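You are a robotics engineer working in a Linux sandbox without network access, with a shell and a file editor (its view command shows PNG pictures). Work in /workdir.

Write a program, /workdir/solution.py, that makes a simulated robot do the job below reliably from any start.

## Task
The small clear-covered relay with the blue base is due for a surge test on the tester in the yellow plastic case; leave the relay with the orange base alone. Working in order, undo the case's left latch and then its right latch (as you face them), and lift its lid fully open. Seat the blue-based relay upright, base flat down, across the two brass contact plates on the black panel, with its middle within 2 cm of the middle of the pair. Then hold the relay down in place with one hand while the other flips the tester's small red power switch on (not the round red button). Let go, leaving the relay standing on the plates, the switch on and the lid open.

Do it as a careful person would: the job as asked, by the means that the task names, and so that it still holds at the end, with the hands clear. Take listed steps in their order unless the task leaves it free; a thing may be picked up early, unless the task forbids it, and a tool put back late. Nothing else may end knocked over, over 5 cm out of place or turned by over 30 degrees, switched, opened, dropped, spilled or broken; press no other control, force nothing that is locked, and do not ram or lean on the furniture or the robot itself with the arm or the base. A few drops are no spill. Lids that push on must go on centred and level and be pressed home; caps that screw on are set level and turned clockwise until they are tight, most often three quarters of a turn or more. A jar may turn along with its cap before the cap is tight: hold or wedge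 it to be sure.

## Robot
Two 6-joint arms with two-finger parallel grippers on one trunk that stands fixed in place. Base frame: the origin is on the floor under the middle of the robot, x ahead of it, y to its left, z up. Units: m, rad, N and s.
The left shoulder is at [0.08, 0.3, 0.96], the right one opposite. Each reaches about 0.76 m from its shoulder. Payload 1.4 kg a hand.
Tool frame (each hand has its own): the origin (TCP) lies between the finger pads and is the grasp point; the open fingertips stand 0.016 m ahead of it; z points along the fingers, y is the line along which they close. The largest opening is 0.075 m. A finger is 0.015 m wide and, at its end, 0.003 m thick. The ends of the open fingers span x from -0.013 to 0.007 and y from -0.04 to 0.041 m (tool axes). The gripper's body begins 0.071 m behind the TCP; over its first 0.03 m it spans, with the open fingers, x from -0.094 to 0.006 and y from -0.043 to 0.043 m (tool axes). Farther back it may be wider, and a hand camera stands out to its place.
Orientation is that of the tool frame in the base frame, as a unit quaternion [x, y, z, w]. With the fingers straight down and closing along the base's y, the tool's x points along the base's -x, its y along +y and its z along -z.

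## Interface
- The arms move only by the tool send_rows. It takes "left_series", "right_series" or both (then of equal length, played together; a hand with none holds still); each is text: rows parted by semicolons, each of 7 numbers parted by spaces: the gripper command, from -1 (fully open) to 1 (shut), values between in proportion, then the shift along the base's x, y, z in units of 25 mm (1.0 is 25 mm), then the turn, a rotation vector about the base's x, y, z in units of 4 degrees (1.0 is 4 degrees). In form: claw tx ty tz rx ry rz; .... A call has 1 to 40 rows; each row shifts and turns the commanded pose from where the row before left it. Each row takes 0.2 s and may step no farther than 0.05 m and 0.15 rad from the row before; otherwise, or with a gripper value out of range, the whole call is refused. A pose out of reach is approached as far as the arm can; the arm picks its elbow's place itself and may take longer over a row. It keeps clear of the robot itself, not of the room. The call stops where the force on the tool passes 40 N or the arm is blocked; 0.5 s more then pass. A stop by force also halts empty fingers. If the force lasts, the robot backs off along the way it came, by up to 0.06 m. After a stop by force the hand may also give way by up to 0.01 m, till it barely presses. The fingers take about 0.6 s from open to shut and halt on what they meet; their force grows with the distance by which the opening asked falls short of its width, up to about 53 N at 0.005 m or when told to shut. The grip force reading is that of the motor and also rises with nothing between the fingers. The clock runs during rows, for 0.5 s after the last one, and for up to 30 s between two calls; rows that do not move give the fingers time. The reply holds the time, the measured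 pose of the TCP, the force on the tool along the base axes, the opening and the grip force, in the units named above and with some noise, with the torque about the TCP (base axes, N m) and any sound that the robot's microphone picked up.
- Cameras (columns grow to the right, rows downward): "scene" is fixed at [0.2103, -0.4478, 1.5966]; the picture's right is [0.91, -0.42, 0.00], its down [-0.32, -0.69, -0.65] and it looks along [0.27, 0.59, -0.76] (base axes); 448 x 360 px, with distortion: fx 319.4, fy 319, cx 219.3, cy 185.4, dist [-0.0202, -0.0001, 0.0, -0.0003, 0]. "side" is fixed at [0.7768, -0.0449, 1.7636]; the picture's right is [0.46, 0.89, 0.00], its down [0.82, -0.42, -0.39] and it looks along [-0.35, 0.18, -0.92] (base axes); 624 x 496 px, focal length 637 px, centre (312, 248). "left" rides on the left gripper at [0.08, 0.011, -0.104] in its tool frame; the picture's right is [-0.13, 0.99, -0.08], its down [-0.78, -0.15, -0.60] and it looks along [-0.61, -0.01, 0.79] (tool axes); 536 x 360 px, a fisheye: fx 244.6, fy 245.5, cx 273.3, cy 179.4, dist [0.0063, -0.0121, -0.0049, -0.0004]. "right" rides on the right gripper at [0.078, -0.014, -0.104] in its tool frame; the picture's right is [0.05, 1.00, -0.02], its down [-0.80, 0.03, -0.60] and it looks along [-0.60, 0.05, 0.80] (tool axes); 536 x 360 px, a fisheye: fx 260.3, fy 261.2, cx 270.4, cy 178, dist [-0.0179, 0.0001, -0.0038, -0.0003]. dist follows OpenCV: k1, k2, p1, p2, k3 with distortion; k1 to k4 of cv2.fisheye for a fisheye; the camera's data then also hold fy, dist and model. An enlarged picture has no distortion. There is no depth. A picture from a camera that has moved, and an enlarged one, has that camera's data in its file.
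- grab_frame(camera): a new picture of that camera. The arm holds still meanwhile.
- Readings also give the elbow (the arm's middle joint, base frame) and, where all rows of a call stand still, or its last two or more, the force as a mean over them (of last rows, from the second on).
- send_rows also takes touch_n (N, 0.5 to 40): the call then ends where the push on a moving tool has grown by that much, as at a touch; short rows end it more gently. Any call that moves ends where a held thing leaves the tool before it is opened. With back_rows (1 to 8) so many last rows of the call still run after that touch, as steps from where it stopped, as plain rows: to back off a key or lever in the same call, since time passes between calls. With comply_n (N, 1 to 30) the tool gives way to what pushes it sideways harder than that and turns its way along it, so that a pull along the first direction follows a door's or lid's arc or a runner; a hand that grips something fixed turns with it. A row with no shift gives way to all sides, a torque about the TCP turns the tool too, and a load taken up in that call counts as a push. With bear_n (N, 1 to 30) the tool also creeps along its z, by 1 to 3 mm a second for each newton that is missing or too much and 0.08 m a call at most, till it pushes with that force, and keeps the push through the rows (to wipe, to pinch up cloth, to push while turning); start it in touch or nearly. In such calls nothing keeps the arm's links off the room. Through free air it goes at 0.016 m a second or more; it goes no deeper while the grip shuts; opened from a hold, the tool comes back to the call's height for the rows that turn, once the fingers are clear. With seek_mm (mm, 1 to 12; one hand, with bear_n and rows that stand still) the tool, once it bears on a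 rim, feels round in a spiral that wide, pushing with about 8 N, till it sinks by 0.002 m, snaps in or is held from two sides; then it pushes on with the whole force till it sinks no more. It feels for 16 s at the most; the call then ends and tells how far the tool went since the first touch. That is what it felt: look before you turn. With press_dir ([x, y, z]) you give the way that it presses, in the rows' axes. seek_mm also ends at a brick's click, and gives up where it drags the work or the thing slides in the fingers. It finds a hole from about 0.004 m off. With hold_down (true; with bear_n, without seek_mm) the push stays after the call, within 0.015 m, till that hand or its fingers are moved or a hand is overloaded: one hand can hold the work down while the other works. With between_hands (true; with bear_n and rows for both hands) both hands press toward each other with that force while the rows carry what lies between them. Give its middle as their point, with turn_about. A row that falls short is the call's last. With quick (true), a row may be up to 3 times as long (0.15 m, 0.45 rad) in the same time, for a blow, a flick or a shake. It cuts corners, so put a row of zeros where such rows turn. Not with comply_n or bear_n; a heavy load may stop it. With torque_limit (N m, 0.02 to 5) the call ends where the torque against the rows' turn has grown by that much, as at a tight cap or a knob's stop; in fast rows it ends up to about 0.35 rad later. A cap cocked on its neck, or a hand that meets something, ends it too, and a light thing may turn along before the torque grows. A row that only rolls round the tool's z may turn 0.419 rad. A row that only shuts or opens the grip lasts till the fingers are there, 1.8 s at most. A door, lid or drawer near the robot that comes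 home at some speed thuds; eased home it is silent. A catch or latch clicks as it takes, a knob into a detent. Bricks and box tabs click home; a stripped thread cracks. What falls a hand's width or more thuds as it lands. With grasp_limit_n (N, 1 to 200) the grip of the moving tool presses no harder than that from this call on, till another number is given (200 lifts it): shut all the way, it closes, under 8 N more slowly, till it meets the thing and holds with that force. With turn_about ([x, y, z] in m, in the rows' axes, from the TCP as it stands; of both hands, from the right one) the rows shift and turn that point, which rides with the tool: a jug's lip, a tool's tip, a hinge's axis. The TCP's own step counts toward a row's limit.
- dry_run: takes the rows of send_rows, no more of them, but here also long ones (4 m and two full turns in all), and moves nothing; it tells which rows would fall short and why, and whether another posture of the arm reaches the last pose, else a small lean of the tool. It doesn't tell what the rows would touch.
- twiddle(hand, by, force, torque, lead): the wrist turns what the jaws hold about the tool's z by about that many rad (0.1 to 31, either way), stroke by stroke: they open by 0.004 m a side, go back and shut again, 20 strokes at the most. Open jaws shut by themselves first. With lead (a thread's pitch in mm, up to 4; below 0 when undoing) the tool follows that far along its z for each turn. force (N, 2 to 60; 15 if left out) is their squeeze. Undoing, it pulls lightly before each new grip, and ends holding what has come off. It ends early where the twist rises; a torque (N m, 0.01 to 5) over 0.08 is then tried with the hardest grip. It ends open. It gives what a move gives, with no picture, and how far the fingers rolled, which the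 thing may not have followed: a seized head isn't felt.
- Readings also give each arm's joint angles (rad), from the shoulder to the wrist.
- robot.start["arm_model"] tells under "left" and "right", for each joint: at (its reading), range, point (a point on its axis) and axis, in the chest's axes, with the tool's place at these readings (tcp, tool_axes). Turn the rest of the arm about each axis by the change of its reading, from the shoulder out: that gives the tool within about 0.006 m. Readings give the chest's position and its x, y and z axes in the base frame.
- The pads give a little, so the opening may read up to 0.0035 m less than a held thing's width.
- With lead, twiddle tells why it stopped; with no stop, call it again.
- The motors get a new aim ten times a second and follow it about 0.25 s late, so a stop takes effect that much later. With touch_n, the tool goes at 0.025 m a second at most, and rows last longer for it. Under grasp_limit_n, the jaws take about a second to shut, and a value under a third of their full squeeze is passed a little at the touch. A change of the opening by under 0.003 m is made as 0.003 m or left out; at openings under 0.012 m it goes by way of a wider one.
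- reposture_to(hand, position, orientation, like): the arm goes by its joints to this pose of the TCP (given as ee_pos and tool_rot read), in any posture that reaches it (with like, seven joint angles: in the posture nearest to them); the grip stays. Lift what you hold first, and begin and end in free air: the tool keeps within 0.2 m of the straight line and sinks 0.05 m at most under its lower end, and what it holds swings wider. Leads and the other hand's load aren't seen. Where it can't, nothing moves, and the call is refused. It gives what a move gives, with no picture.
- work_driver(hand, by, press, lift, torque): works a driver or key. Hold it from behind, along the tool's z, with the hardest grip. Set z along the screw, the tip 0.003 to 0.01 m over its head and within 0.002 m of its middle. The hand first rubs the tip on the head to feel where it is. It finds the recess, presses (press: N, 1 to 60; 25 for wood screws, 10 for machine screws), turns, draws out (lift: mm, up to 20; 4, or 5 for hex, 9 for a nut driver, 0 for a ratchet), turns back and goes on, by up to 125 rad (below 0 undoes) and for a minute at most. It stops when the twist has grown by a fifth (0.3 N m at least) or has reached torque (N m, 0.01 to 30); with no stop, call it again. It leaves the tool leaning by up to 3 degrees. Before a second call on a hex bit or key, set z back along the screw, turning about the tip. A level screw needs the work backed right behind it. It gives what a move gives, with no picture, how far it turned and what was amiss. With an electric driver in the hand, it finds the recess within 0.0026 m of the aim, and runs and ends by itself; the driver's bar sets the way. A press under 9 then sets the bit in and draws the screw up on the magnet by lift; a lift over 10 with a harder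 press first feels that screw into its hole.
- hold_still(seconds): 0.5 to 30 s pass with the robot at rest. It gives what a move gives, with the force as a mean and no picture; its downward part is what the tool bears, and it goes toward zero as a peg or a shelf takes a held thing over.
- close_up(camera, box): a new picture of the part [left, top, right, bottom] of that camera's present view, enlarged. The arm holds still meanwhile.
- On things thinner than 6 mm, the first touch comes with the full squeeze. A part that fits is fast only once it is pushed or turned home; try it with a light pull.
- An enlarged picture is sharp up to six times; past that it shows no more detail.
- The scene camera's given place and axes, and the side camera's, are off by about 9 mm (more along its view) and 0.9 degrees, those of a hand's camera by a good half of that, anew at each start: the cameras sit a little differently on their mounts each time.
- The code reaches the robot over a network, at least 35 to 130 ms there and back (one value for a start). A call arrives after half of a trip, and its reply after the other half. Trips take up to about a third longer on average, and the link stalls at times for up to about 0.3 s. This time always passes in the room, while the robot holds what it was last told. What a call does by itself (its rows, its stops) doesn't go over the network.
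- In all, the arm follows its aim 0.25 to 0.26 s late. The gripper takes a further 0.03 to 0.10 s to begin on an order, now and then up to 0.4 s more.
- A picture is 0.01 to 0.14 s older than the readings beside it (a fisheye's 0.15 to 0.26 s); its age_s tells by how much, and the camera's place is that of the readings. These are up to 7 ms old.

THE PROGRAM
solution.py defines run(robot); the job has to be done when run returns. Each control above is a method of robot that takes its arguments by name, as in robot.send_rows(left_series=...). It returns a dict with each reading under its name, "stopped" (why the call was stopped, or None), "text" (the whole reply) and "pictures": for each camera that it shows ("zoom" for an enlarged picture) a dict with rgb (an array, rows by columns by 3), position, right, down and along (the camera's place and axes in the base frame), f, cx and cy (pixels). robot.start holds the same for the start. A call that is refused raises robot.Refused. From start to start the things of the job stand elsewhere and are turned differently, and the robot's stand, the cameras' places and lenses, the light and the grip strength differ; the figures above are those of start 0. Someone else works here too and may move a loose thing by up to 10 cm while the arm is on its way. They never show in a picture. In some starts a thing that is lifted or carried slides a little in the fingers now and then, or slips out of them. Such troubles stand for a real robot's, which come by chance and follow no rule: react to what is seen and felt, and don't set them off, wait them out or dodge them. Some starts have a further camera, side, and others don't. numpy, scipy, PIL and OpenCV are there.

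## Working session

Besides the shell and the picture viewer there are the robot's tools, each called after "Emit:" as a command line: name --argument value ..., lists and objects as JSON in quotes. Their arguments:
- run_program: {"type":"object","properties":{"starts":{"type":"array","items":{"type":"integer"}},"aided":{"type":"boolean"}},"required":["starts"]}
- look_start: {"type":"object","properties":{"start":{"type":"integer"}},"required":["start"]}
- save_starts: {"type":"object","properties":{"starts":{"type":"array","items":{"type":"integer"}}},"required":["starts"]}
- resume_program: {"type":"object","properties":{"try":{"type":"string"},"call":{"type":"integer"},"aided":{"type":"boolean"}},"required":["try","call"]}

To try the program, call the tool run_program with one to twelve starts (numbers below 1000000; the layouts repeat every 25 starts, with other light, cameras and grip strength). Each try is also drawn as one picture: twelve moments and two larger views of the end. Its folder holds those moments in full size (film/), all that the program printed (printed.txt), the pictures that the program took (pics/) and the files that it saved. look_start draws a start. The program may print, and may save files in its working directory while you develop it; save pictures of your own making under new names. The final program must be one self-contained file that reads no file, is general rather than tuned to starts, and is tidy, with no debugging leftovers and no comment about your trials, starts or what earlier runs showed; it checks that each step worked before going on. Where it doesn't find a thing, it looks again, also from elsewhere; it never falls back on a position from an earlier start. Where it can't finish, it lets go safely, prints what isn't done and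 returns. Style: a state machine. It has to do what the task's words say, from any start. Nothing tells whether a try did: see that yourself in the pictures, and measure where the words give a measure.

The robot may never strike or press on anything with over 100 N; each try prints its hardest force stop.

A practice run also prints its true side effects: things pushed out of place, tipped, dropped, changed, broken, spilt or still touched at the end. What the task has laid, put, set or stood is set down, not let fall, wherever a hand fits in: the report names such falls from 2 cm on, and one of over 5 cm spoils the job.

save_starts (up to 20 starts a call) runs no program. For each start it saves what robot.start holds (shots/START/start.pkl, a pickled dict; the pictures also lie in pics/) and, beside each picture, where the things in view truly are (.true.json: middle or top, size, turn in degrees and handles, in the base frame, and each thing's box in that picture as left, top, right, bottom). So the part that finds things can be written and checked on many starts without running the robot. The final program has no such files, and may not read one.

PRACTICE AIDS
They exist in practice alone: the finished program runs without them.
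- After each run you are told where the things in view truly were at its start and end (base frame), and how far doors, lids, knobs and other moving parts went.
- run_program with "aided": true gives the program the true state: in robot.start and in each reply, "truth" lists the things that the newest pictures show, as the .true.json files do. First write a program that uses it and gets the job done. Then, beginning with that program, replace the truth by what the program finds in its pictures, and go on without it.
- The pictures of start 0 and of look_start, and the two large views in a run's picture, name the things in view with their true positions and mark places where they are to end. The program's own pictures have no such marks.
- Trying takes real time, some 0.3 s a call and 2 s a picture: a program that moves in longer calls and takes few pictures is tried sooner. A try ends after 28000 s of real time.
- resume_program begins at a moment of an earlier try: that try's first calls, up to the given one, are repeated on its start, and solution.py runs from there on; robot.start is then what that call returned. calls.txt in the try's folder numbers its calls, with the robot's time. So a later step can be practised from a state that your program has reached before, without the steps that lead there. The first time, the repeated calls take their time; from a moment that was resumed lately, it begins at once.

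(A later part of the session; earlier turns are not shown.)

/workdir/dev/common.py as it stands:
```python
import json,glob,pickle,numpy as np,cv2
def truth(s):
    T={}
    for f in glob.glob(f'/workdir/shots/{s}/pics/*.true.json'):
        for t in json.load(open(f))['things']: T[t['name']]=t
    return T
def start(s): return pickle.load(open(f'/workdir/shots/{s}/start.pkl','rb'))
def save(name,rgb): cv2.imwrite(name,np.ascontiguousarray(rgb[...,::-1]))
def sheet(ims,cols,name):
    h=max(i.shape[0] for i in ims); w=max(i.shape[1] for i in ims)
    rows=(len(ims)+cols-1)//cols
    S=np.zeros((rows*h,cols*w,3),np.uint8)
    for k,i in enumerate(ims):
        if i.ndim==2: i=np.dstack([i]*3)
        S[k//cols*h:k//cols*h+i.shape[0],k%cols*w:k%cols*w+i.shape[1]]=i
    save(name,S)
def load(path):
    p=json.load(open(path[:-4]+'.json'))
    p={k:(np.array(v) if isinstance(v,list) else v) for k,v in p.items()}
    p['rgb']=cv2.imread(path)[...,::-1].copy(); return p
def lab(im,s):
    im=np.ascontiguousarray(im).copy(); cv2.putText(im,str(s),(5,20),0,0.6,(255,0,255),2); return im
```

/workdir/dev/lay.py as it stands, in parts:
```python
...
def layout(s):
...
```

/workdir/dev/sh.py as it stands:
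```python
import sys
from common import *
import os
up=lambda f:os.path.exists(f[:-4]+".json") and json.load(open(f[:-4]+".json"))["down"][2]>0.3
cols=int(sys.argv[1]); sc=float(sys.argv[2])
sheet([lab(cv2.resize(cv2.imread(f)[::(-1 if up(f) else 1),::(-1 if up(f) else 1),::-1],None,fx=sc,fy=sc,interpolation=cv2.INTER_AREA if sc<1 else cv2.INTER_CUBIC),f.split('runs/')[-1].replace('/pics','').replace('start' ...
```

View /workdir/dev/v/s.png

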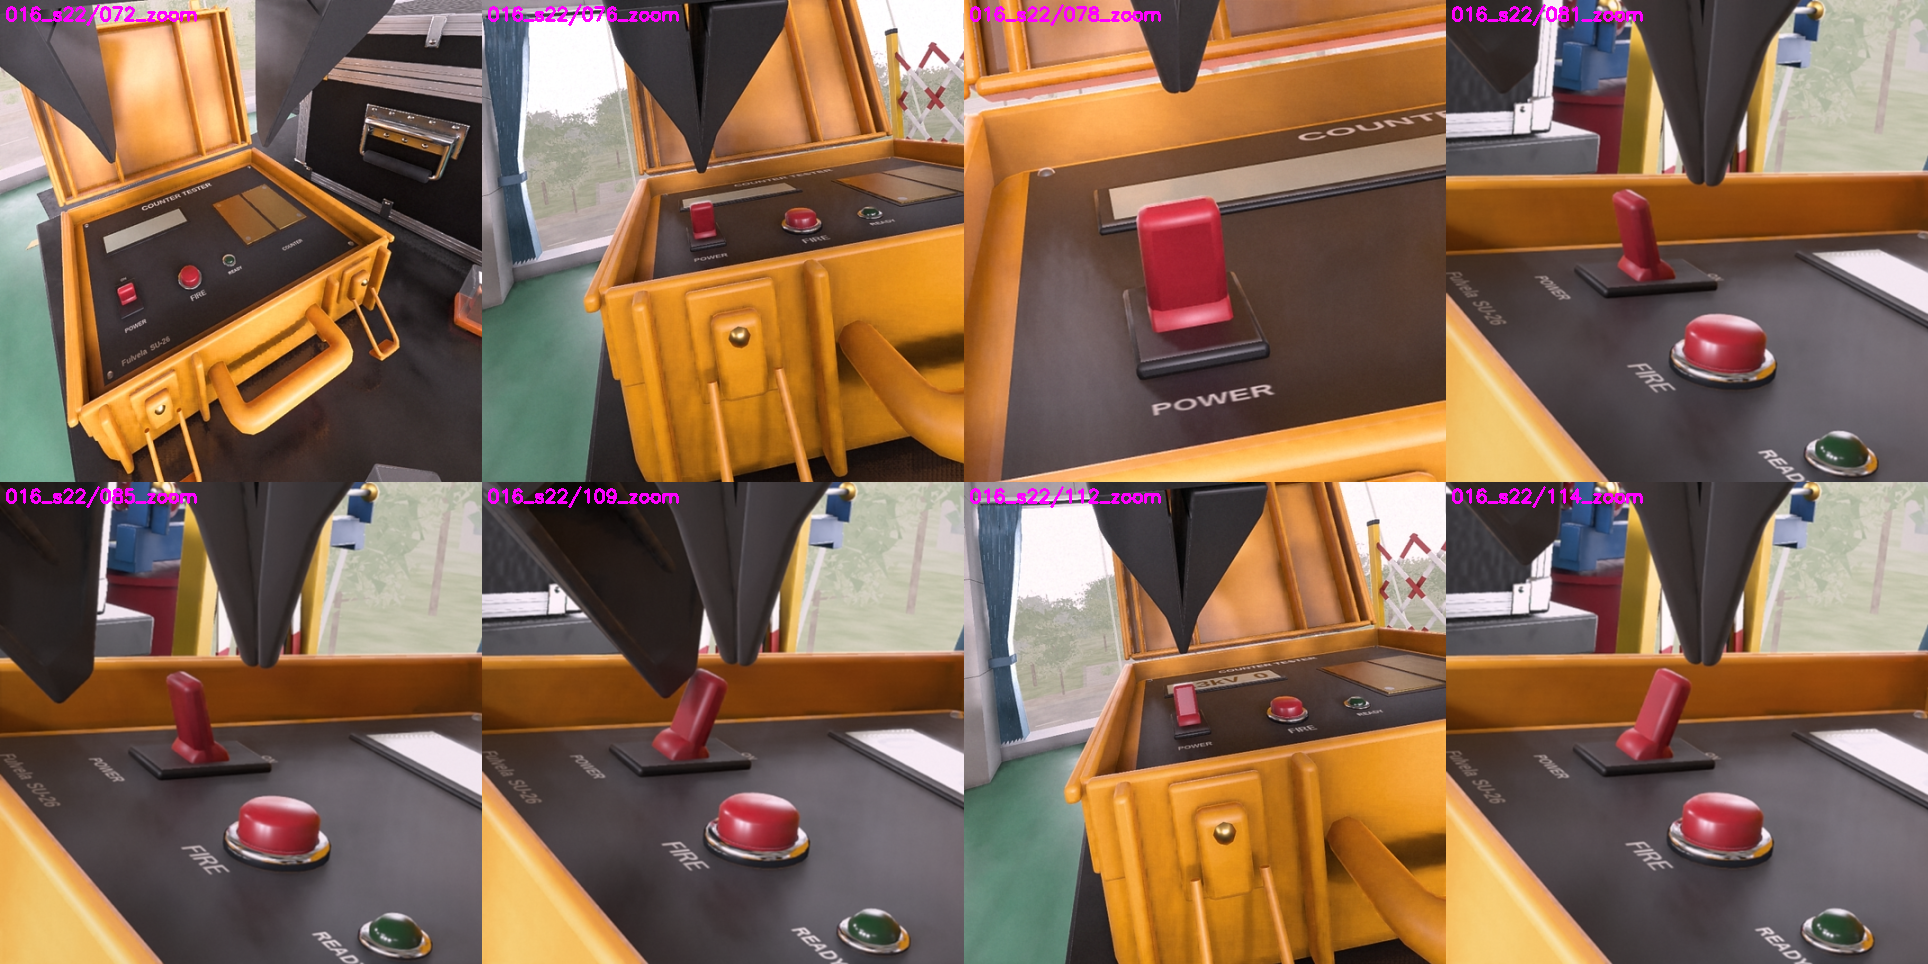

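```bash
cd /workdir && ls shots/0/pics && python3 dev/sh.py 5 0.85 $(for s in $(seq 0 24); do ls shots/$s/pics/*scene.png; done) && cp dev/v/s.png dev/v/scenes.png; python3 dev/lay.py 2>/dev/null | cut -c1-260 || (cd dev && python3 lay.py)
```

```text
000_left.json
000_left.png
000_left.true.json
000_right.json
000_right.png
000_right.true.json
000_scene.json
000_scene.png
000_scene.true.json
000_side.json
000_side.png
000_side.true.json
0 blue [ 0.191 -0.226] or [ 0.286 -0.14 ] | sw 0.54 0.77 pad 0.67 0.75 | ([[-0.075, -0.125], [-0.313, 0.088], [-0.189, -0.182], [-0.571, -0.556]], -16)
1 blue [-0.114 -0.249] or [ 0.161 -0.238] | sw 0.56 0.64 pad 0.73 0.7 | ([[-0.074, -0.123], [-0.269, 0.086], [-0.344, -0.177], [-0.561, -0.51]], 9)
2 blue [-0.036 -0.284] or [ 0.153 -0.282] | sw 0.52 0.65 pad 0.69 0.7 | ([[-0.073, -0.125], [-0.295, 0.105], [-0.253, -0.178], [-0.475, -0.517]], 16)
3 blue [ 0.028 -0.249] or [ 0.235 -0.184] | sw 0.81 0.56 pad 0.94 0.56 | ([[-0.074, -0.125], [-0.296, 0.075], [-0.285, -0.175], [-0.501, -0.634]], -4)
4 blue [ 0.133 -0.335] or [ 0.252 -0.185] | sw 0.8 0.53 pad 0.92 0.53 | ([[-0.074, -0.124], [-0.304, 0.086], [-0.209, -0.26], [-0.53, -0.587]], -6)
5 blue [ 0.181 -0.286] or [ 0.213 -0.198] | sw 0.53 0.72 pad 0.69 0.74 | ([[-0.073, -0.125], [-0.285, 0.075], [-0.107, -0.214], [-0.527, -0.563]], -1)
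6 blue [ 0.042 -0.332] or None | sw 0.38 0.91 pad 0.55 1.02 | None
7 blue [ 0.216 -0.214] or [ 0.252 -0.149] | sw 0.83 0.52 pad 0.96 0.54 | ([[-0.075, -0.125], [-0.296, 0.069], [-0.122, -0.182], [-0.618, -0.595]], -11)
8 blue [ 0.014 -0.257] or [ 0.213 -0.233] | sw 0.47 0.65 pad 0.64 0.68 | ([[-0.074, -0.124], [-0.299, 0.095], [-0.27, -0.159], [-0.519, -0.474]], 3)
9 blue [ 0.028 -0.223] or [ 0.15  -0.236] | sw 0.51 0.58 pad 0.68 0.64 | ([[-0.073, -0.125], [-0.269, 0.075], [-0.195, -0.138], [-0.511, -0.48]], 12)
10 blue [ 0.075 -0.195] or [ 0.206 -0.207] | sw 0.55 0.63 pad 0.72 0.68 | ([[-0.072, -0.125], [-0.288, 0.073], [-0.205, -0.119], [-0.579, -0.513]], 2)
11 blue [ 0.151 -0.216] or [ 0.238 -0.201] | sw 0.76 0.48 pad 0.91 0.52 | ([[-0.073, -0.125], [-0.31, 0.075], [-0.159, -0.14], [-0.602, -0.548]], 0)
12 blue [ 0.108 -0.251] or [ 0.182 -0.232] | sw 0.47 0.67 pad 0.64 0.72 | ([[-0.074, -0.125], [-0.298, 0.065], [-0.143, -0.159], [-0.5, -0.528]], 11)
13 blue [ 0.194 -0.292] or [ 0.242 -0.209] | sw 0.55 0.65 pad 0.72 0.68 | ([[-0.074, -0.124], [-0.309, 0.093], [-0.124, -0.206], [-0.602, -0.494]], -2)
14 blue [ 0.186 -0.184] or [ 0.244 -0.135] | sw 0.81 0.57 pad 0.92 0.54 | ([[-0.073, -0.126], [-0.265, 0.079], [-0.144, -0.154], [-0.544, -0.598]], -18)
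15 blue [-0.006 -0.259] or [ 0.262 -0.126] | sw 0.54 0.66 pad 0.67 0.63 | ([[-0.074, -0.124], [-0.283, 0.079], [-0.371, -0.166], [-0.542, -0.491]], -18)
16 blue [ 0.11  -0.254] or [ 0.264 -0.17 ] | sw 0.53 0.68 pad 0.67 0.66 | ([[-0.075, -0.125], [-0.292, 0.102], [-0.244, -0.171], [-0.543, -0.489]], -13)
17 blue [ 0.077 -0.26 ] or [ 0.186 -0.262] | sw 0.53 0.56 pad 0.71 0.62 | ([[-0.074, -0.125], [-0.317, 0.084], [-0.18, -0.15], [-0.581, -0.458]], 14)
18 blue [ 0.082 -0.237] or [ 0.205 -0.234] | sw 0.54 0.69 pad 0.71 0.74 | ([[-0.073, -0.125], [-0.312, 0.075], [-0.195, -0.146], [-0.541, -0.567]], 9)
19 blue [ 0.105 -0.323] or [ 0.23  -0.213] | sw 0.55 0.72 pad 0.71 0.74 | ([[-0.074, -0.125], [-0.306, 0.085], [-0.197, -0.236], [-0.544, -0.562]], 1)
20 blue [ 0.077 -0.272] or [ 0.265 -0.184] | sw 0.78 0.51 pad 0.91 0.51 | ([[-0.075, -0.124], [-0.303, 0.103], [-0.275, -0.177], [-0.589, -0.529]], -10)
21 blue [ 0.123 -0.217] or [ 0.188 -0.222] | sw 0.84 0.49 pad 0.99 0.54 | ([[-0.073, -0.124], [-0.275, 0.084], [-0.138, -0.124], [-0.538, -0.606]], 4)
22 blue [ 0.019 -0.215] or [ 0.22  -0.168] | sw 0.47 0.67 pad 0.61 0.65 | ([[-0.073, -0.124], [-0.267, 0.073], [-0.278, -0.142], [-0.457, -0.496]], -8)
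23 blue [ 0.021 -0.29 ] or [ 0.126 -0.261] | sw 0.46 0.66 pad 0.64 0.72 | ([[-0.074, -0.124], [-0.274, 0.084], [-0.165, -0.184], [-0.436, -0.518]], 18)
24 blue [-0.019 -0.253] or [ 0.182 -0.217] | sw 0.49 0.67 pad 0.66 0.7 | ([[-0.074, -0.126], [-0.264, 0.086], [-0.275, -0.168], [-0.516, -0.5]], 2)
{'name': 'deep black case', 'centre': [0.803, -0.399, 0.855], 'size': [0.46, 0.32, 0.215], 'yaw': -58.0, 'tilt': 0, 'foot_top_z': [0.747, 0.962], 'box': [1, 202, 125, 371]}
{'name': 'deep black case lid', 'centre': [0.803, -0.399, 1.015], 'handles': [[0.667, -0.482, 0.997]], 'moves': 'turns', 'axis': [-0.52, 0.85, 0.0], 'pivot': [0.942, -0.313, 0.963], 'now': -0.0, 'shut_open': [0.0, 100.0], 'box': [26, 313, 123, 402]}
```

View /workdir/dev/v/scenes.png

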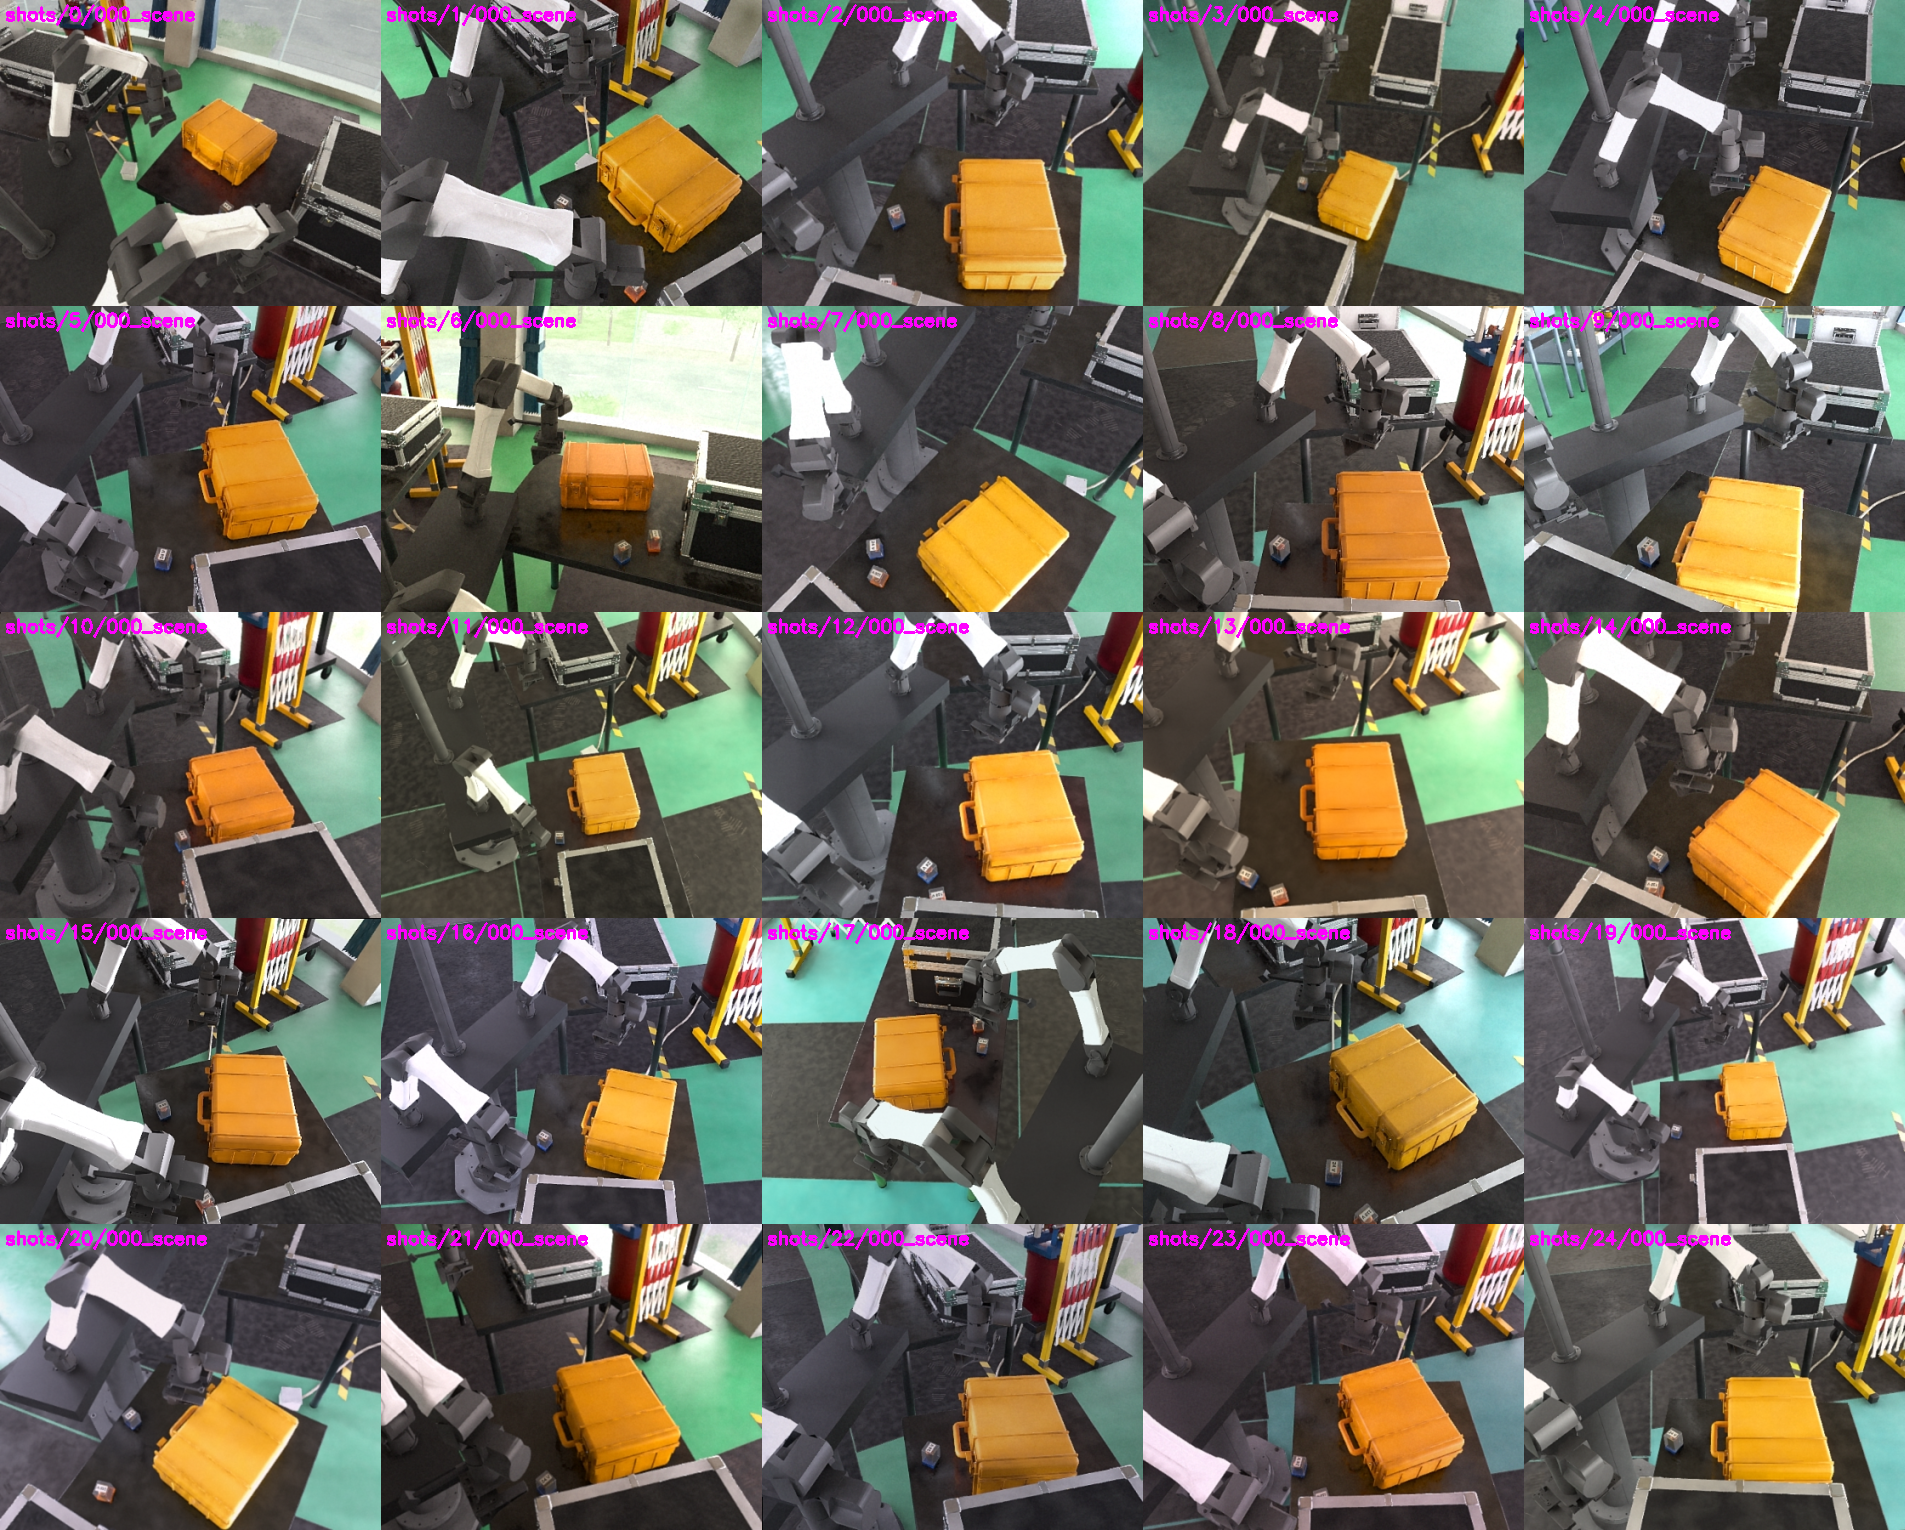

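```bash
cd /workdir && ls runs && ls runs/003_start6/pics/*.png | xargs -n1 basename | tr '\n' ' '; python3 dev/sh.py 4 0.8 runs/003_start6/pics/*zoom.png; cat runs/016_start22/pics/072_zoom.json; python3 -c "
import pickle;s=pickle.load(open('shots/0/start.pkl','rb'));print(s.keys());print({k:(v if k!='rgb' else v.shape) for k,v in s['pictures']['left'].items()});print({k:(v if k!='rgb' else v.shape) for k,v in s['pictures']['scene'].items()});print(s['arm_model']['left'])"
```

```text
003_start6
003_start8
004_start22
005_start22
006_start22
007_start22
008_start22
009_start22
010_start22
011_start22
012_start22
013_start22
014_start22
015_start22
016_start22
000_left.png 000_right.png 000_scene.png 000_side.png 001_zoom.png 002_zoom.png 003_zoom.png 004_zoom.png 005_zoom.png 006_zoom.png 007_zoom.png 008_zoom.png 044_right.png 047_right.png 050_right.png 051_zoom.png 052_side.png {"position": [0.3545, 0.1254, 1.0756], "right": [-0.0145, 0.996, 0.0882], "down": [0.4517, -0.0723, 0.8893], "along": [0.8921, 0.0527, -0.4488], "f": 298.8, "cx": 337.2, "cy": 387.0, "age_s": 0.175}dict_keys(['stopped', 'text', 't', 'left_ee_pos', 'left_tool_rot', 'left_force', 'left_wrist_torque', 'left_opening', 'left_gripper_force', 'left_joint angles', 'left_elbow', 'right_ee_pos', 'right_tool_rot', 'right_force', 'right_wrist_torque', 'right_opening', 'right_gripper_force', 'right_joint angles', 'right_elbow', 'chest position', 'chest axes', 'pictures', 'arm_model'])
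{'position': array([0.3141, 0.3099, 0.9963]), 'right': array([0.1372, 0.9878, 0.0732]), 'down': array([ 0.7937, -0.1539,  0.5885]), 'along': array([ 0.5926, -0.0226, -0.8052]), 'f': 244.6, 'cx': 273.3, 'cy': 179.4, 'fy': 245.5, 'dist': array([ 0.0063, -0.0121, -0.0049, -0.0004]), 'model': 'fisheye', 'age_s': 0.193, 'rgb': (360, 536, 3)}
{'position': array([ 0.2103, -0.4478,  1.5966]), 'right': array([ 0.9068, -0.4216,  0.    ]), 'down': array([-0.3212, -0.6909, -0.6476]), 'along': array([ 0.273 ,  0.5873, -0.762 ]), 'f': 319.4, 'cx': 219.3, 'cy': 185.4, 'fy': 319.0, 'dist': array([-0.0202, -0.0001,  0.    , -0.0003,  0.    ]), 'model': 'radial', 'age_s': 0.076, 'rgb': (360, 448, 3)}
{'at': [0.00122, 0.46304, 0.0, 1.61321, 1.08629, 1.56224, -0.00506], 'range': [[-2.58309, 3.01942], [-1.53589, 2.05949], [0.0, 0.0], [0.03491, 3.05433], [-1.53589, 1.53589], [0.03491, 3.10669], [-2.05949, 2.05949]], 'point': [[0.06, 0.3, -0.0409], [0.08, 0.3, 0.0], [0.08, 0.3, 0.0], [0.1979, 0.2998, 0.2362], [0.4413, 0.2995, 0.17], [0.4793, 0.2995, 0.0952], [0.439, 0.2993, 0.0608]], 'axis': [[0.0, 0.0, -1.0], [0.0011, 1.0, 0.0], [0.0, 0.0, 0.0], [0.0011, 1.0, 0.0], [0.0011, 1.0, 0.0], [0.9998, -0.0011, -0.0211], [0.0211, 0.0085, 0.9997]], 'slides': [False, False, False, False, False, False, False], 'tcp': [0.3923, 0.2984, -0.0693], 'tool_axes': [[-0.9998, 0.0062, 0.021], [0.006, 0.9999, -0.0086], [-0.0211, -0.0085, -0.9997]]}
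```

View /workdir/dev/v/s.png

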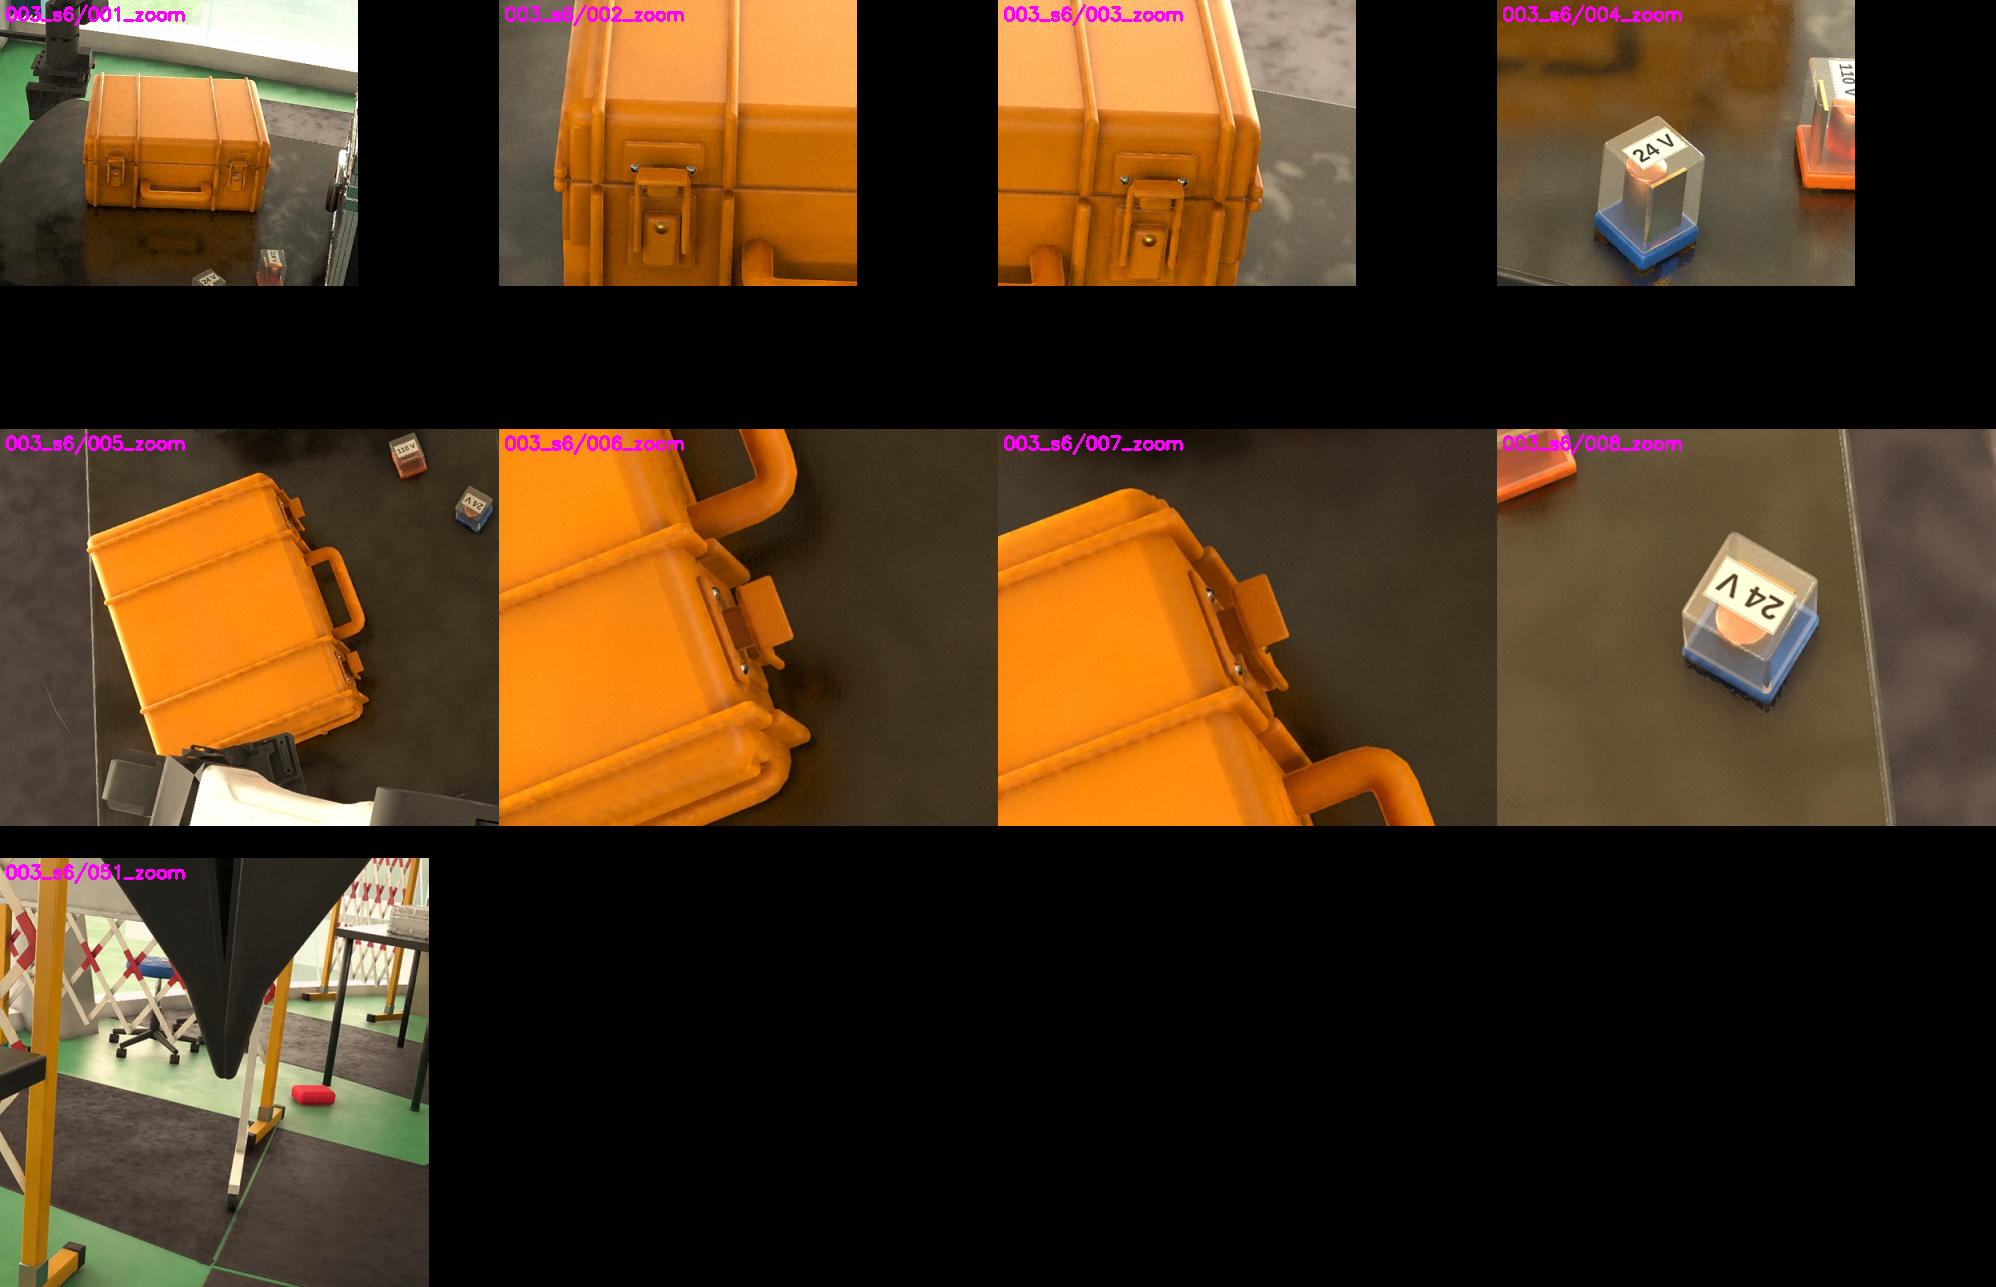

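```bash
mkdir -p /workdir/src && cd /workdir/src && cat > a_geometry.py <<'EOF'
"""Open the yellow tester, seat the blue-based relay on its plates, hold it down and switch the tester on.

The file has four parts: geometry, sight (models fitted to pictures), motion (the arms) and the job's state machine.
The tester's frame has its origin on the table under its middle, x to the right as one faces the latches, y to the
back and z up. A relay's frame has its origin in its middle and z from its base to its top. Units: m, rad and N.
"""
import itertools

import cv2
import numpy as np
from scipy.sparse.csgraph import dijkstra
from scipy.spatial.transform import Rotation

# ---------------------------------------------------------------------------------------------------- geometry

MM = 0.001
DEG = np.pi / 180
X, Y, Z = np.eye(3)
norm = np.linalg.norm


def mm(*values):
    return np.array(values, float) * MM


def unit(v):
    return v / np.maximum(norm(v, axis=-1, keepdims=True), 1e-12)


def turn(axis, angle=1.0):
    """The rotation matrix about an axis, or one for each of many angles."""
    return Rotation.from_rotvec(np.multiply.outer(angle, axis)).as_matrix()


def rotation_vector(R):
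    return Rotation.from_matrix(R).as_rotvec()


def bearing(v):
    return np.arctan2(v[1], v[0])


class Pose:
    """A frame with origin p and axes R. Called with its own points, it gives them in the outer frame."""

    def __init__(self, p=(0, 0, 0), R=np.eye(3)):
        self.p, self.R = np.array(p, float), np.array(R, float)

    def __call__(self, points):
        return points @ self.R.T + self.p

    def __matmul__(self, inner):
        return Pose(self(inner.p), self.R @ inner.R)

    def local(self, points):
        return (points - self.p) @ self.R

    def inverse(self):
        return Pose(-self.p @ self.R, self.R.T)

    def shifted(self, by):
        return Pose(self.p + by, self.R)

    def levelled(self):
        return Pose(self.p, turn(Z, bearing(self.R[:, 0])))


def swing(pivot, R):
    """The motion that turns things by R about a pivot."""
    return Pose(pivot - R @ pivot, R)


def block(low, high, radius=0.0):
    """The corner points of a box with rounded edges; the arguments are in mm."""
    low, high = np.minimum(low, high) + radius, np.maximum(low, high) - radius
    octant = unit(np.array([d for d in itertools.product((0, 0.5, 1), repeat=3) if max(d) == 1]))
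    corners = [np.where(np.array(signs) > 0, high, low) + radius * octant * signs
               for signs in itertools.product((-1, 1), repeat=3)]
    return np.unique(np.vstack(corners), axis=0) * MM


# The build of the tester, in its own frame.
HINGE = mm(0, 113, 100)
LID_OPEN = 105 * DEG
LATCH_X = {"left": -99, "right": 99}
HASP_PIVOT = mm(0, -122.6, 68)
RIB_X = (-132, -66, 66, 132)
BODY = ([block((-150, -110, 0), (150, 110, 100), 8), block((-154, -108, 92), (154, 108, 100), 2),
         block((-50, -154, 55), (50, -140, 69), 7)]
        + [block((x - 7, -150, 55), (x + 7, -105, 69), 7) for x in (-47, 47)]
        + [block((x - 2.5, -117, 6), (x + 2.5, 114, 96), 2) for x in RIB_X]
        + [block((x - 9, -122, 56), (x + 9, -105, 92), 2) for x in LATCH_X.values()])
LID = ([block((-150, -110, 100), (150, 110, 144), 8), block((-154, -108, 100), (154, 108, 108), 2)]
       + [block((x - 2.5, -114, 103), (x + 2.5, 114, 147), 2) for x in RIB_X]
       + [block((x - 7, -127, 105), (x + 7, -105, 115)) for x in LATCH_X.values()])
WELL = [block((-140, -100, 82), (140, 100, 82)), block((-142, -102, 100), (142, 102, 100))]


def lid_swing(angle):
    return swing(HINGE, turn(X, -angle))


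def tester_parts(lid_angle):
    return BODY + [lid_swing(lid_angle)(part) for part in LID]
EOF
cat > b_sight.py <<'EOF'


# ------------------------------------------------------------------------------------------------------- sight

def yellow(r, g, b):
    return np.minimum(r - b, 2.5 * (g - b)) / (r + 60)


def blue(r, g, b):
    return np.minimum(b - r, 2 * (b - g)) / (b + 30)


def red(r, g, b):
    return (r - g - 1.5 * np.maximum(g - b, 0)) / (r + 40)


def orange(r, g, b):
    return np.minimum(r - b, 2 * (r - 1.3 * g)) / (r + 60)


class View:
    """A picture with the pose and the lens of the camera that took it."""

    def __init__(self, picture):
        axes = np.column_stack([picture[key] for key in ("right", "down", "along")])
        self.pose = Pose(picture["position"], Rotation.from_matrix(axes).as_matrix())
        self.rgb = np.asarray(picture["rgb"], np.float32)
        self.size = np.array(self.rgb.shape[1::-1])
        self.f = picture["f"]
        self.focal = np.array([self.f, picture.get("fy", self.f)])
        self.centre = np.array([picture["cx"], picture["cy"]]) - 0.5
        self.fisheye = picture.get("model") == "fisheye"
        self.dist = np.array(picture.get("dist", (0, 0)), float)[:4 if self.fisheye else 2]
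        self.hidden = []
        self.maps = {}

    def project(self, points):
        d = self.pose.local(points)
        off_axis = np.maximum(norm(d[..., :2], axis=-1), 1e-9)
        angle = np.minimum(np.arctan2(off_axis, d[..., 2]), 1.45 if self.fisheye else 1.1)
        r = angle if self.fisheye else np.tan(angle)
        r = r * (1 + sum(k * np.minimum(r, 1.3) ** (2 * i + 2) for i, k in enumerate(self.dist)))
        return self.centre + self.focal * d[..., :2] * (r / off_axis)[..., None]

    def map(self, colour):
        """How much each pixel is of a colour, from 0 to about 1."""
        if colour not in self.maps:
            smooth = cv2.GaussianBlur(self.rgb, (0, 0), 0.7)
            self.maps[colour] = np.maximum(colour(*cv2.split(smooth)), 0).astype(np.float32)
        return self.maps[colour]

    def sample(self, colour, points):
        """The colour seen toward rows of points; NaN outside the picture and behind the hand's own fingers."""
        pixels = self.project(points).astype(np.float32)
        seen = cv2.remap(self.map(colour), pixels, None, cv2.INTER_LINEAR, borderValue=np.nan)
        seen[covered(self.hidden, self.pose.local(points), 0.03)] = np.nan
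        return seen


class Cone:
    """The outline of a convex part as seen from an eye: its corners, and the outward normal of each side."""

    def __init__(self, part, eye):
        rays = part - eye
        axis = unit(unit(rays).mean(0))
        for _ in range(20):
            worst = unit(rays[np.argmin(unit(rays) @ axis)])
            if worst @ axis > 0.05:
                break
            axis = unit(axis + 0.1 * worst)
        u = unit(np.cross(axis, np.eye(3)[np.argmin(abs(axis))]))
        flat = rays @ np.column_stack([u, np.cross(axis, u)]) / np.maximum(rays @ axis, 1e-4)[:, None]
        self.corners = rays[cv2.convexHull(flat.astype(np.float32), returnPoints=False).ravel()]
        self.normals = unit(np.cross(np.roll(self.corners, -1, 0), self.corners))

    def covers(self, rays, slack=0.0):
        return (unit(rays) @ self.normals.T).max(-1) < slack

    def rim(self, spacing):
        """Rays spread evenly along the outline, with their normals."""
        ends = np.roll(self.corners, -1, 0)
        spans = norm(unit(ends) - unit(self.corners), axis=1)
        place = np.interp(np.arange(spacing / 2, spans.sum(), spacing), np.r_[0, spans.cumsum()],
                          np.arange(len(spans) + 1))
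        side, share = place.astype(int), (place % 1)[:, None]
        a, b = self.corners[side], ends[side]
        weight_a, weight_b = (1 - share) / norm(a, axis=1)[:, None], share / norm(b, axis=1)[:, None]
        return (a * weight_a + b * weight_b) / (weight_a + weight_b), self.normals[side]


def covered(cones, rays, slack=0.0):
    hit = np.zeros(rays.shape[:-1], bool)
    for cone in cones:
        hit |= cone.covers(rays, slack)
    return hit


def outline(parts, eye, spacing, well=()):
    """Points and outward normals round the parts as seen from an eye, and round the visible floor of a well."""
    cones, walls = [Cone(part, eye) for part in parts], [Cone(part, eye) for part in well]
    found = []
    for cone in cones:
        rays, normals = cone.rim(spacing)
        free = ~covered([other for other in cones if other is not cone], rays, -1e-5)
        found.append(np.hstack([rays + eye, normals])[free])
    for cone, other in zip(walls, walls[::-1]):
        rays, normals = cone.rim(spacing)
        found.append(np.hstack([rays + eye, -normals])[other.covers(rays)])
    return np.hsplit(np.vstack(found), 2)


def find_edges(view, colour, points, normals, step):
    """How many steps (of that angle) along each normal the colour ends, and how clearly."""
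    offsets = np.arange(-9.5, 10)
    reach = norm(points - view.pose.p, axis=1)[:, None, None] * step
    seen = view.sample(colour, points[:, None] + normals[:, None] * offsets[:, None] * reach)
    windows = np.lib.stride_tricks.sliding_window_view(seen, 4, axis=1)
    drop = np.nan_to_num(windows @ [0.4, 0.6, -0.6, -0.4], nan=-1.0)
    places = np.arange(-8, 9)
    best = (drop * np.exp(-places ** 2 / 120))[:, 1:-1].argmax(1) + 1
    before, peak, after = (drop[np.arange(len(drop)), best + k] for k in (-1, 0, 1))
    between = np.clip((after - before) / (2 * np.maximum(2 * peak - before - after, 1e-6)), -0.5, 0.5)
    clarity = np.clip((peak - 0.06) / 0.2, 0, 1) * (np.minimum(before, after) > -1)
    return places[best] + between, np.where(drop[:, 8] > -1, clarity, np.nan)


def fit(view, colour, parts, pose, shift, tilt, pivot=None, well=(), search=0.03):
    """Move a model from a guessed pose till its outline lies on the edges of its colour.

    shift and tilt tell how far the guess may be off, along and about the base's axes (about the pivot), and search
    tells that as an angle in the picture. Gives the pose, and the share of the outline in view that lies on an edge.
    """
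    pivot = pose.p if pivot is None else pivot
    spread = np.r_[np.broadcast_to(shift, 3), np.broadcast_to(tilt, 3)]
    pixel = 1 / view.f
    extent = norm(np.ptp(np.vstack(parts), axis=0)) / norm(pose.p - view.pose.p)
    change, fitted, support = np.zeros(6), pose, 0.0
    for step in np.r_[np.geomspace(max(search / 6, pixel), pixel, 6), pixel]:
        model_points, model_normals = outline(parts, fitted.local(view.pose.p), extent / 120, well)
        for _ in range(3):
            points, normals = fitted(model_points), model_normals @ fitted.R.T
            miss, clarity = find_edges(view, colour, points, normals, step)
            in_view = np.isfinite(clarity).sum()
            clarity = np.nan_to_num(clarity)
            support = np.sum((clarity > 0.2) & (abs(miss) < 2)) / max(in_view, 30)
            slopes = np.hstack([normals, np.cross(points - pivot, normals)]) * spread
            slopes /= norm(points - view.pose.p, axis=1)[:, None] * step
            update = np.zeros(6)
            for width in (6, 3, 2, 1.5):
                weights = 0.1 * clarity / (1 + ((miss - slopes @ update) / width) ** 2) ** 2
                update = np.linalg.solve(slopes.T * weights @ slopes + np.eye(6), slopes.T * weights @ miss - change)
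            change += update
            fitted = swing(pivot, turn(change[3:] * spread[3:])).shifted(change[:3] * spread[:3]) @ pose
    return fitted, support


def blobs(view, colour, level):
    """The patches of a colour in an undistorted view, largest first: the ray to each and its solid angle."""
    _, _, stats, middles = cv2.connectedComponentsWithStats((view.map(colour) > level).astype(np.uint8))
    rays = unit(np.column_stack([(middles - view.centre) / view.focal, np.ones(len(middles))]))[1:]
    sizes = stats[1:, cv2.CC_STAT_AREA] * rays[:, 2] ** 3 / view.f ** 2
    return [(view.pose.R @ rays[i], sizes[i]) for i in np.argsort(-sizes)]


def find_tester(view):
    """The shut tester's pose from a fixed camera, and how well the picture supports it."""
    parts, best = tester_parts(0), (None, 0.0)
    for ray, size in blobs(view, yellow, 0.3)[:2]:
        shown_area = 0.066 * abs(ray[2]) + 0.042 * norm(ray[:2])
        for hidden_share in (0, 0.3):
            middle = view.pose.p + ray * np.sqrt(shown_area * (1 - hidden_share) / size)
            if norm(middle - [0, 0, 0.9]) > 1.3:
                continue
            for yaw in np.arange(-170, -9, 20) * DEG + bearing(middle):
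                guess = Pose(middle - 0.072 * Z, turn(Z, yaw))
                found = fit(view, yellow, parts, guess, 0.1, 0.3 * Z, search=0.08)
                best = max(best, found, key=lambda item: item[1])
    return best
EOF
cat > /workdir/dev/mk.sh <<'EOF'
cd /workdir && cat src/[a-e]_*.py > dev/prog.py
EOF
cat > /workdir/dev/vis.py <<'EOF'
from common import *
from prog import *
def undist(p):
    p=dict(p)
    if p.get('model')=='radial':
        K=np.array([[p['f'],0,p['cx']-.5],[0,p['fy'],p['cy']-.5],[0,0,1]]); p['rgb']=cv2.undistort(p['rgb'],K,np.array(p['dist'],float)); del p['model'],p['dist']
    return p
def draw(view,items,sc=2,crop=None):
    im=cv2.resize(view.rgb.astype(np.uint8),None,fx=sc,fy=sc,interpolation=cv2.INTER_CUBIC); allp=[]
    for parts,pose,well,col in items:
        P,N=outline(parts,pose.local(view.pose.p),3/view.f,well); px=(view.project(pose(P))+.5)*sc-.5; allp.append(px)
        for u in px: cv2.circle(im,(int(round(u[0])),int(round(u[1]))),1,col,-1)
    if crop:
        c=np.vstack(allp).mean(0); im=cv2.getRectSubPix(im,(crop,crop),(float(int(c[0])+.5),float(int(c[1])+.5)))
    if view.pose.R[2,1]>0.3: im=im[::-1,::-1]
    return im
EOF
cat > /workdir/dev/t1.py <<'EOF'
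import sys,time
from lay import layout
from vis import *
ims=[]
for s in range(int(sys.argv[1]),int(sys.argv[2])):
    T,O,C=layout(s); st=start(s)
    for cam in('scene','side'):
        v=View(undist(st['pictures'][cam])); t=time.time(); P,q=find_tester(v)
        if P is None: print(s,cam,None); continue
        print(s,cam,'q %.2f'%q,((P.p-O)*1000).round(),'yaw %.1f'%np.degrees(rotation_vector(P.R@C.T)[2]),'t %.1f'%(time.time()-t))
        ims.append(lab(draw(v,[(tester_parts(0),P,(),(0,255,255))],sc=900*norm(P.p-v.pose.p)/v.f,crop=480),f'{s} {cam} {q:.2f}'))
sheet(ims,4,'v/s.png')
EOF
cd /workdir && sh dev/mk.sh && cd dev && python3 -c "import numpy,scipy,cv2,sys;print(numpy.__version__,scipy.__version__,cv2.__version__,sys.version)" && python3 t1.py 0 6
```

```text
2.3.5 1.16.1 4.12.0 3.13.15 (main, Aug  5 2026, 12:25:43) [GCC 15.3.0]
0 scene q 0.98 [-0. -7. -6.] yaw -0.9 t 1.6
0 side q 0.75 [-7.  9. -2.] yaw 0.3 t 1.7
1 scene q 0.82 [17.  9. 10.] yaw 0.9 t 1.6
1 side q 0.59 [-8. -0. -2.] yaw 0.2 t 1.7
2 scene q 0.70 [ -8.  -7. -12.] yaw 0.6 t 1.6
2 side q 0.79 [-12. -11. -12.] yaw 0.0 t 1.7
3 scene q 0.59 [-6. 22.  1.] yaw -0.7 t 1.6
3 side q 0.52 [-1. 16. 17.] yaw -0.2 t 1.7
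4 scene q 0.53 [-13.  -5.   8.] yaw 2.2 t 1.7
4 side q 0.56 [-2.  3. 24.] yaw -0.4 t 1.8
5 scene q 0.84 [-3.  2. 18.] yaw -0.1 t 1.7
5 side q 0.71 [-9. -5.  0.] yaw 0.7 t 1.7
```

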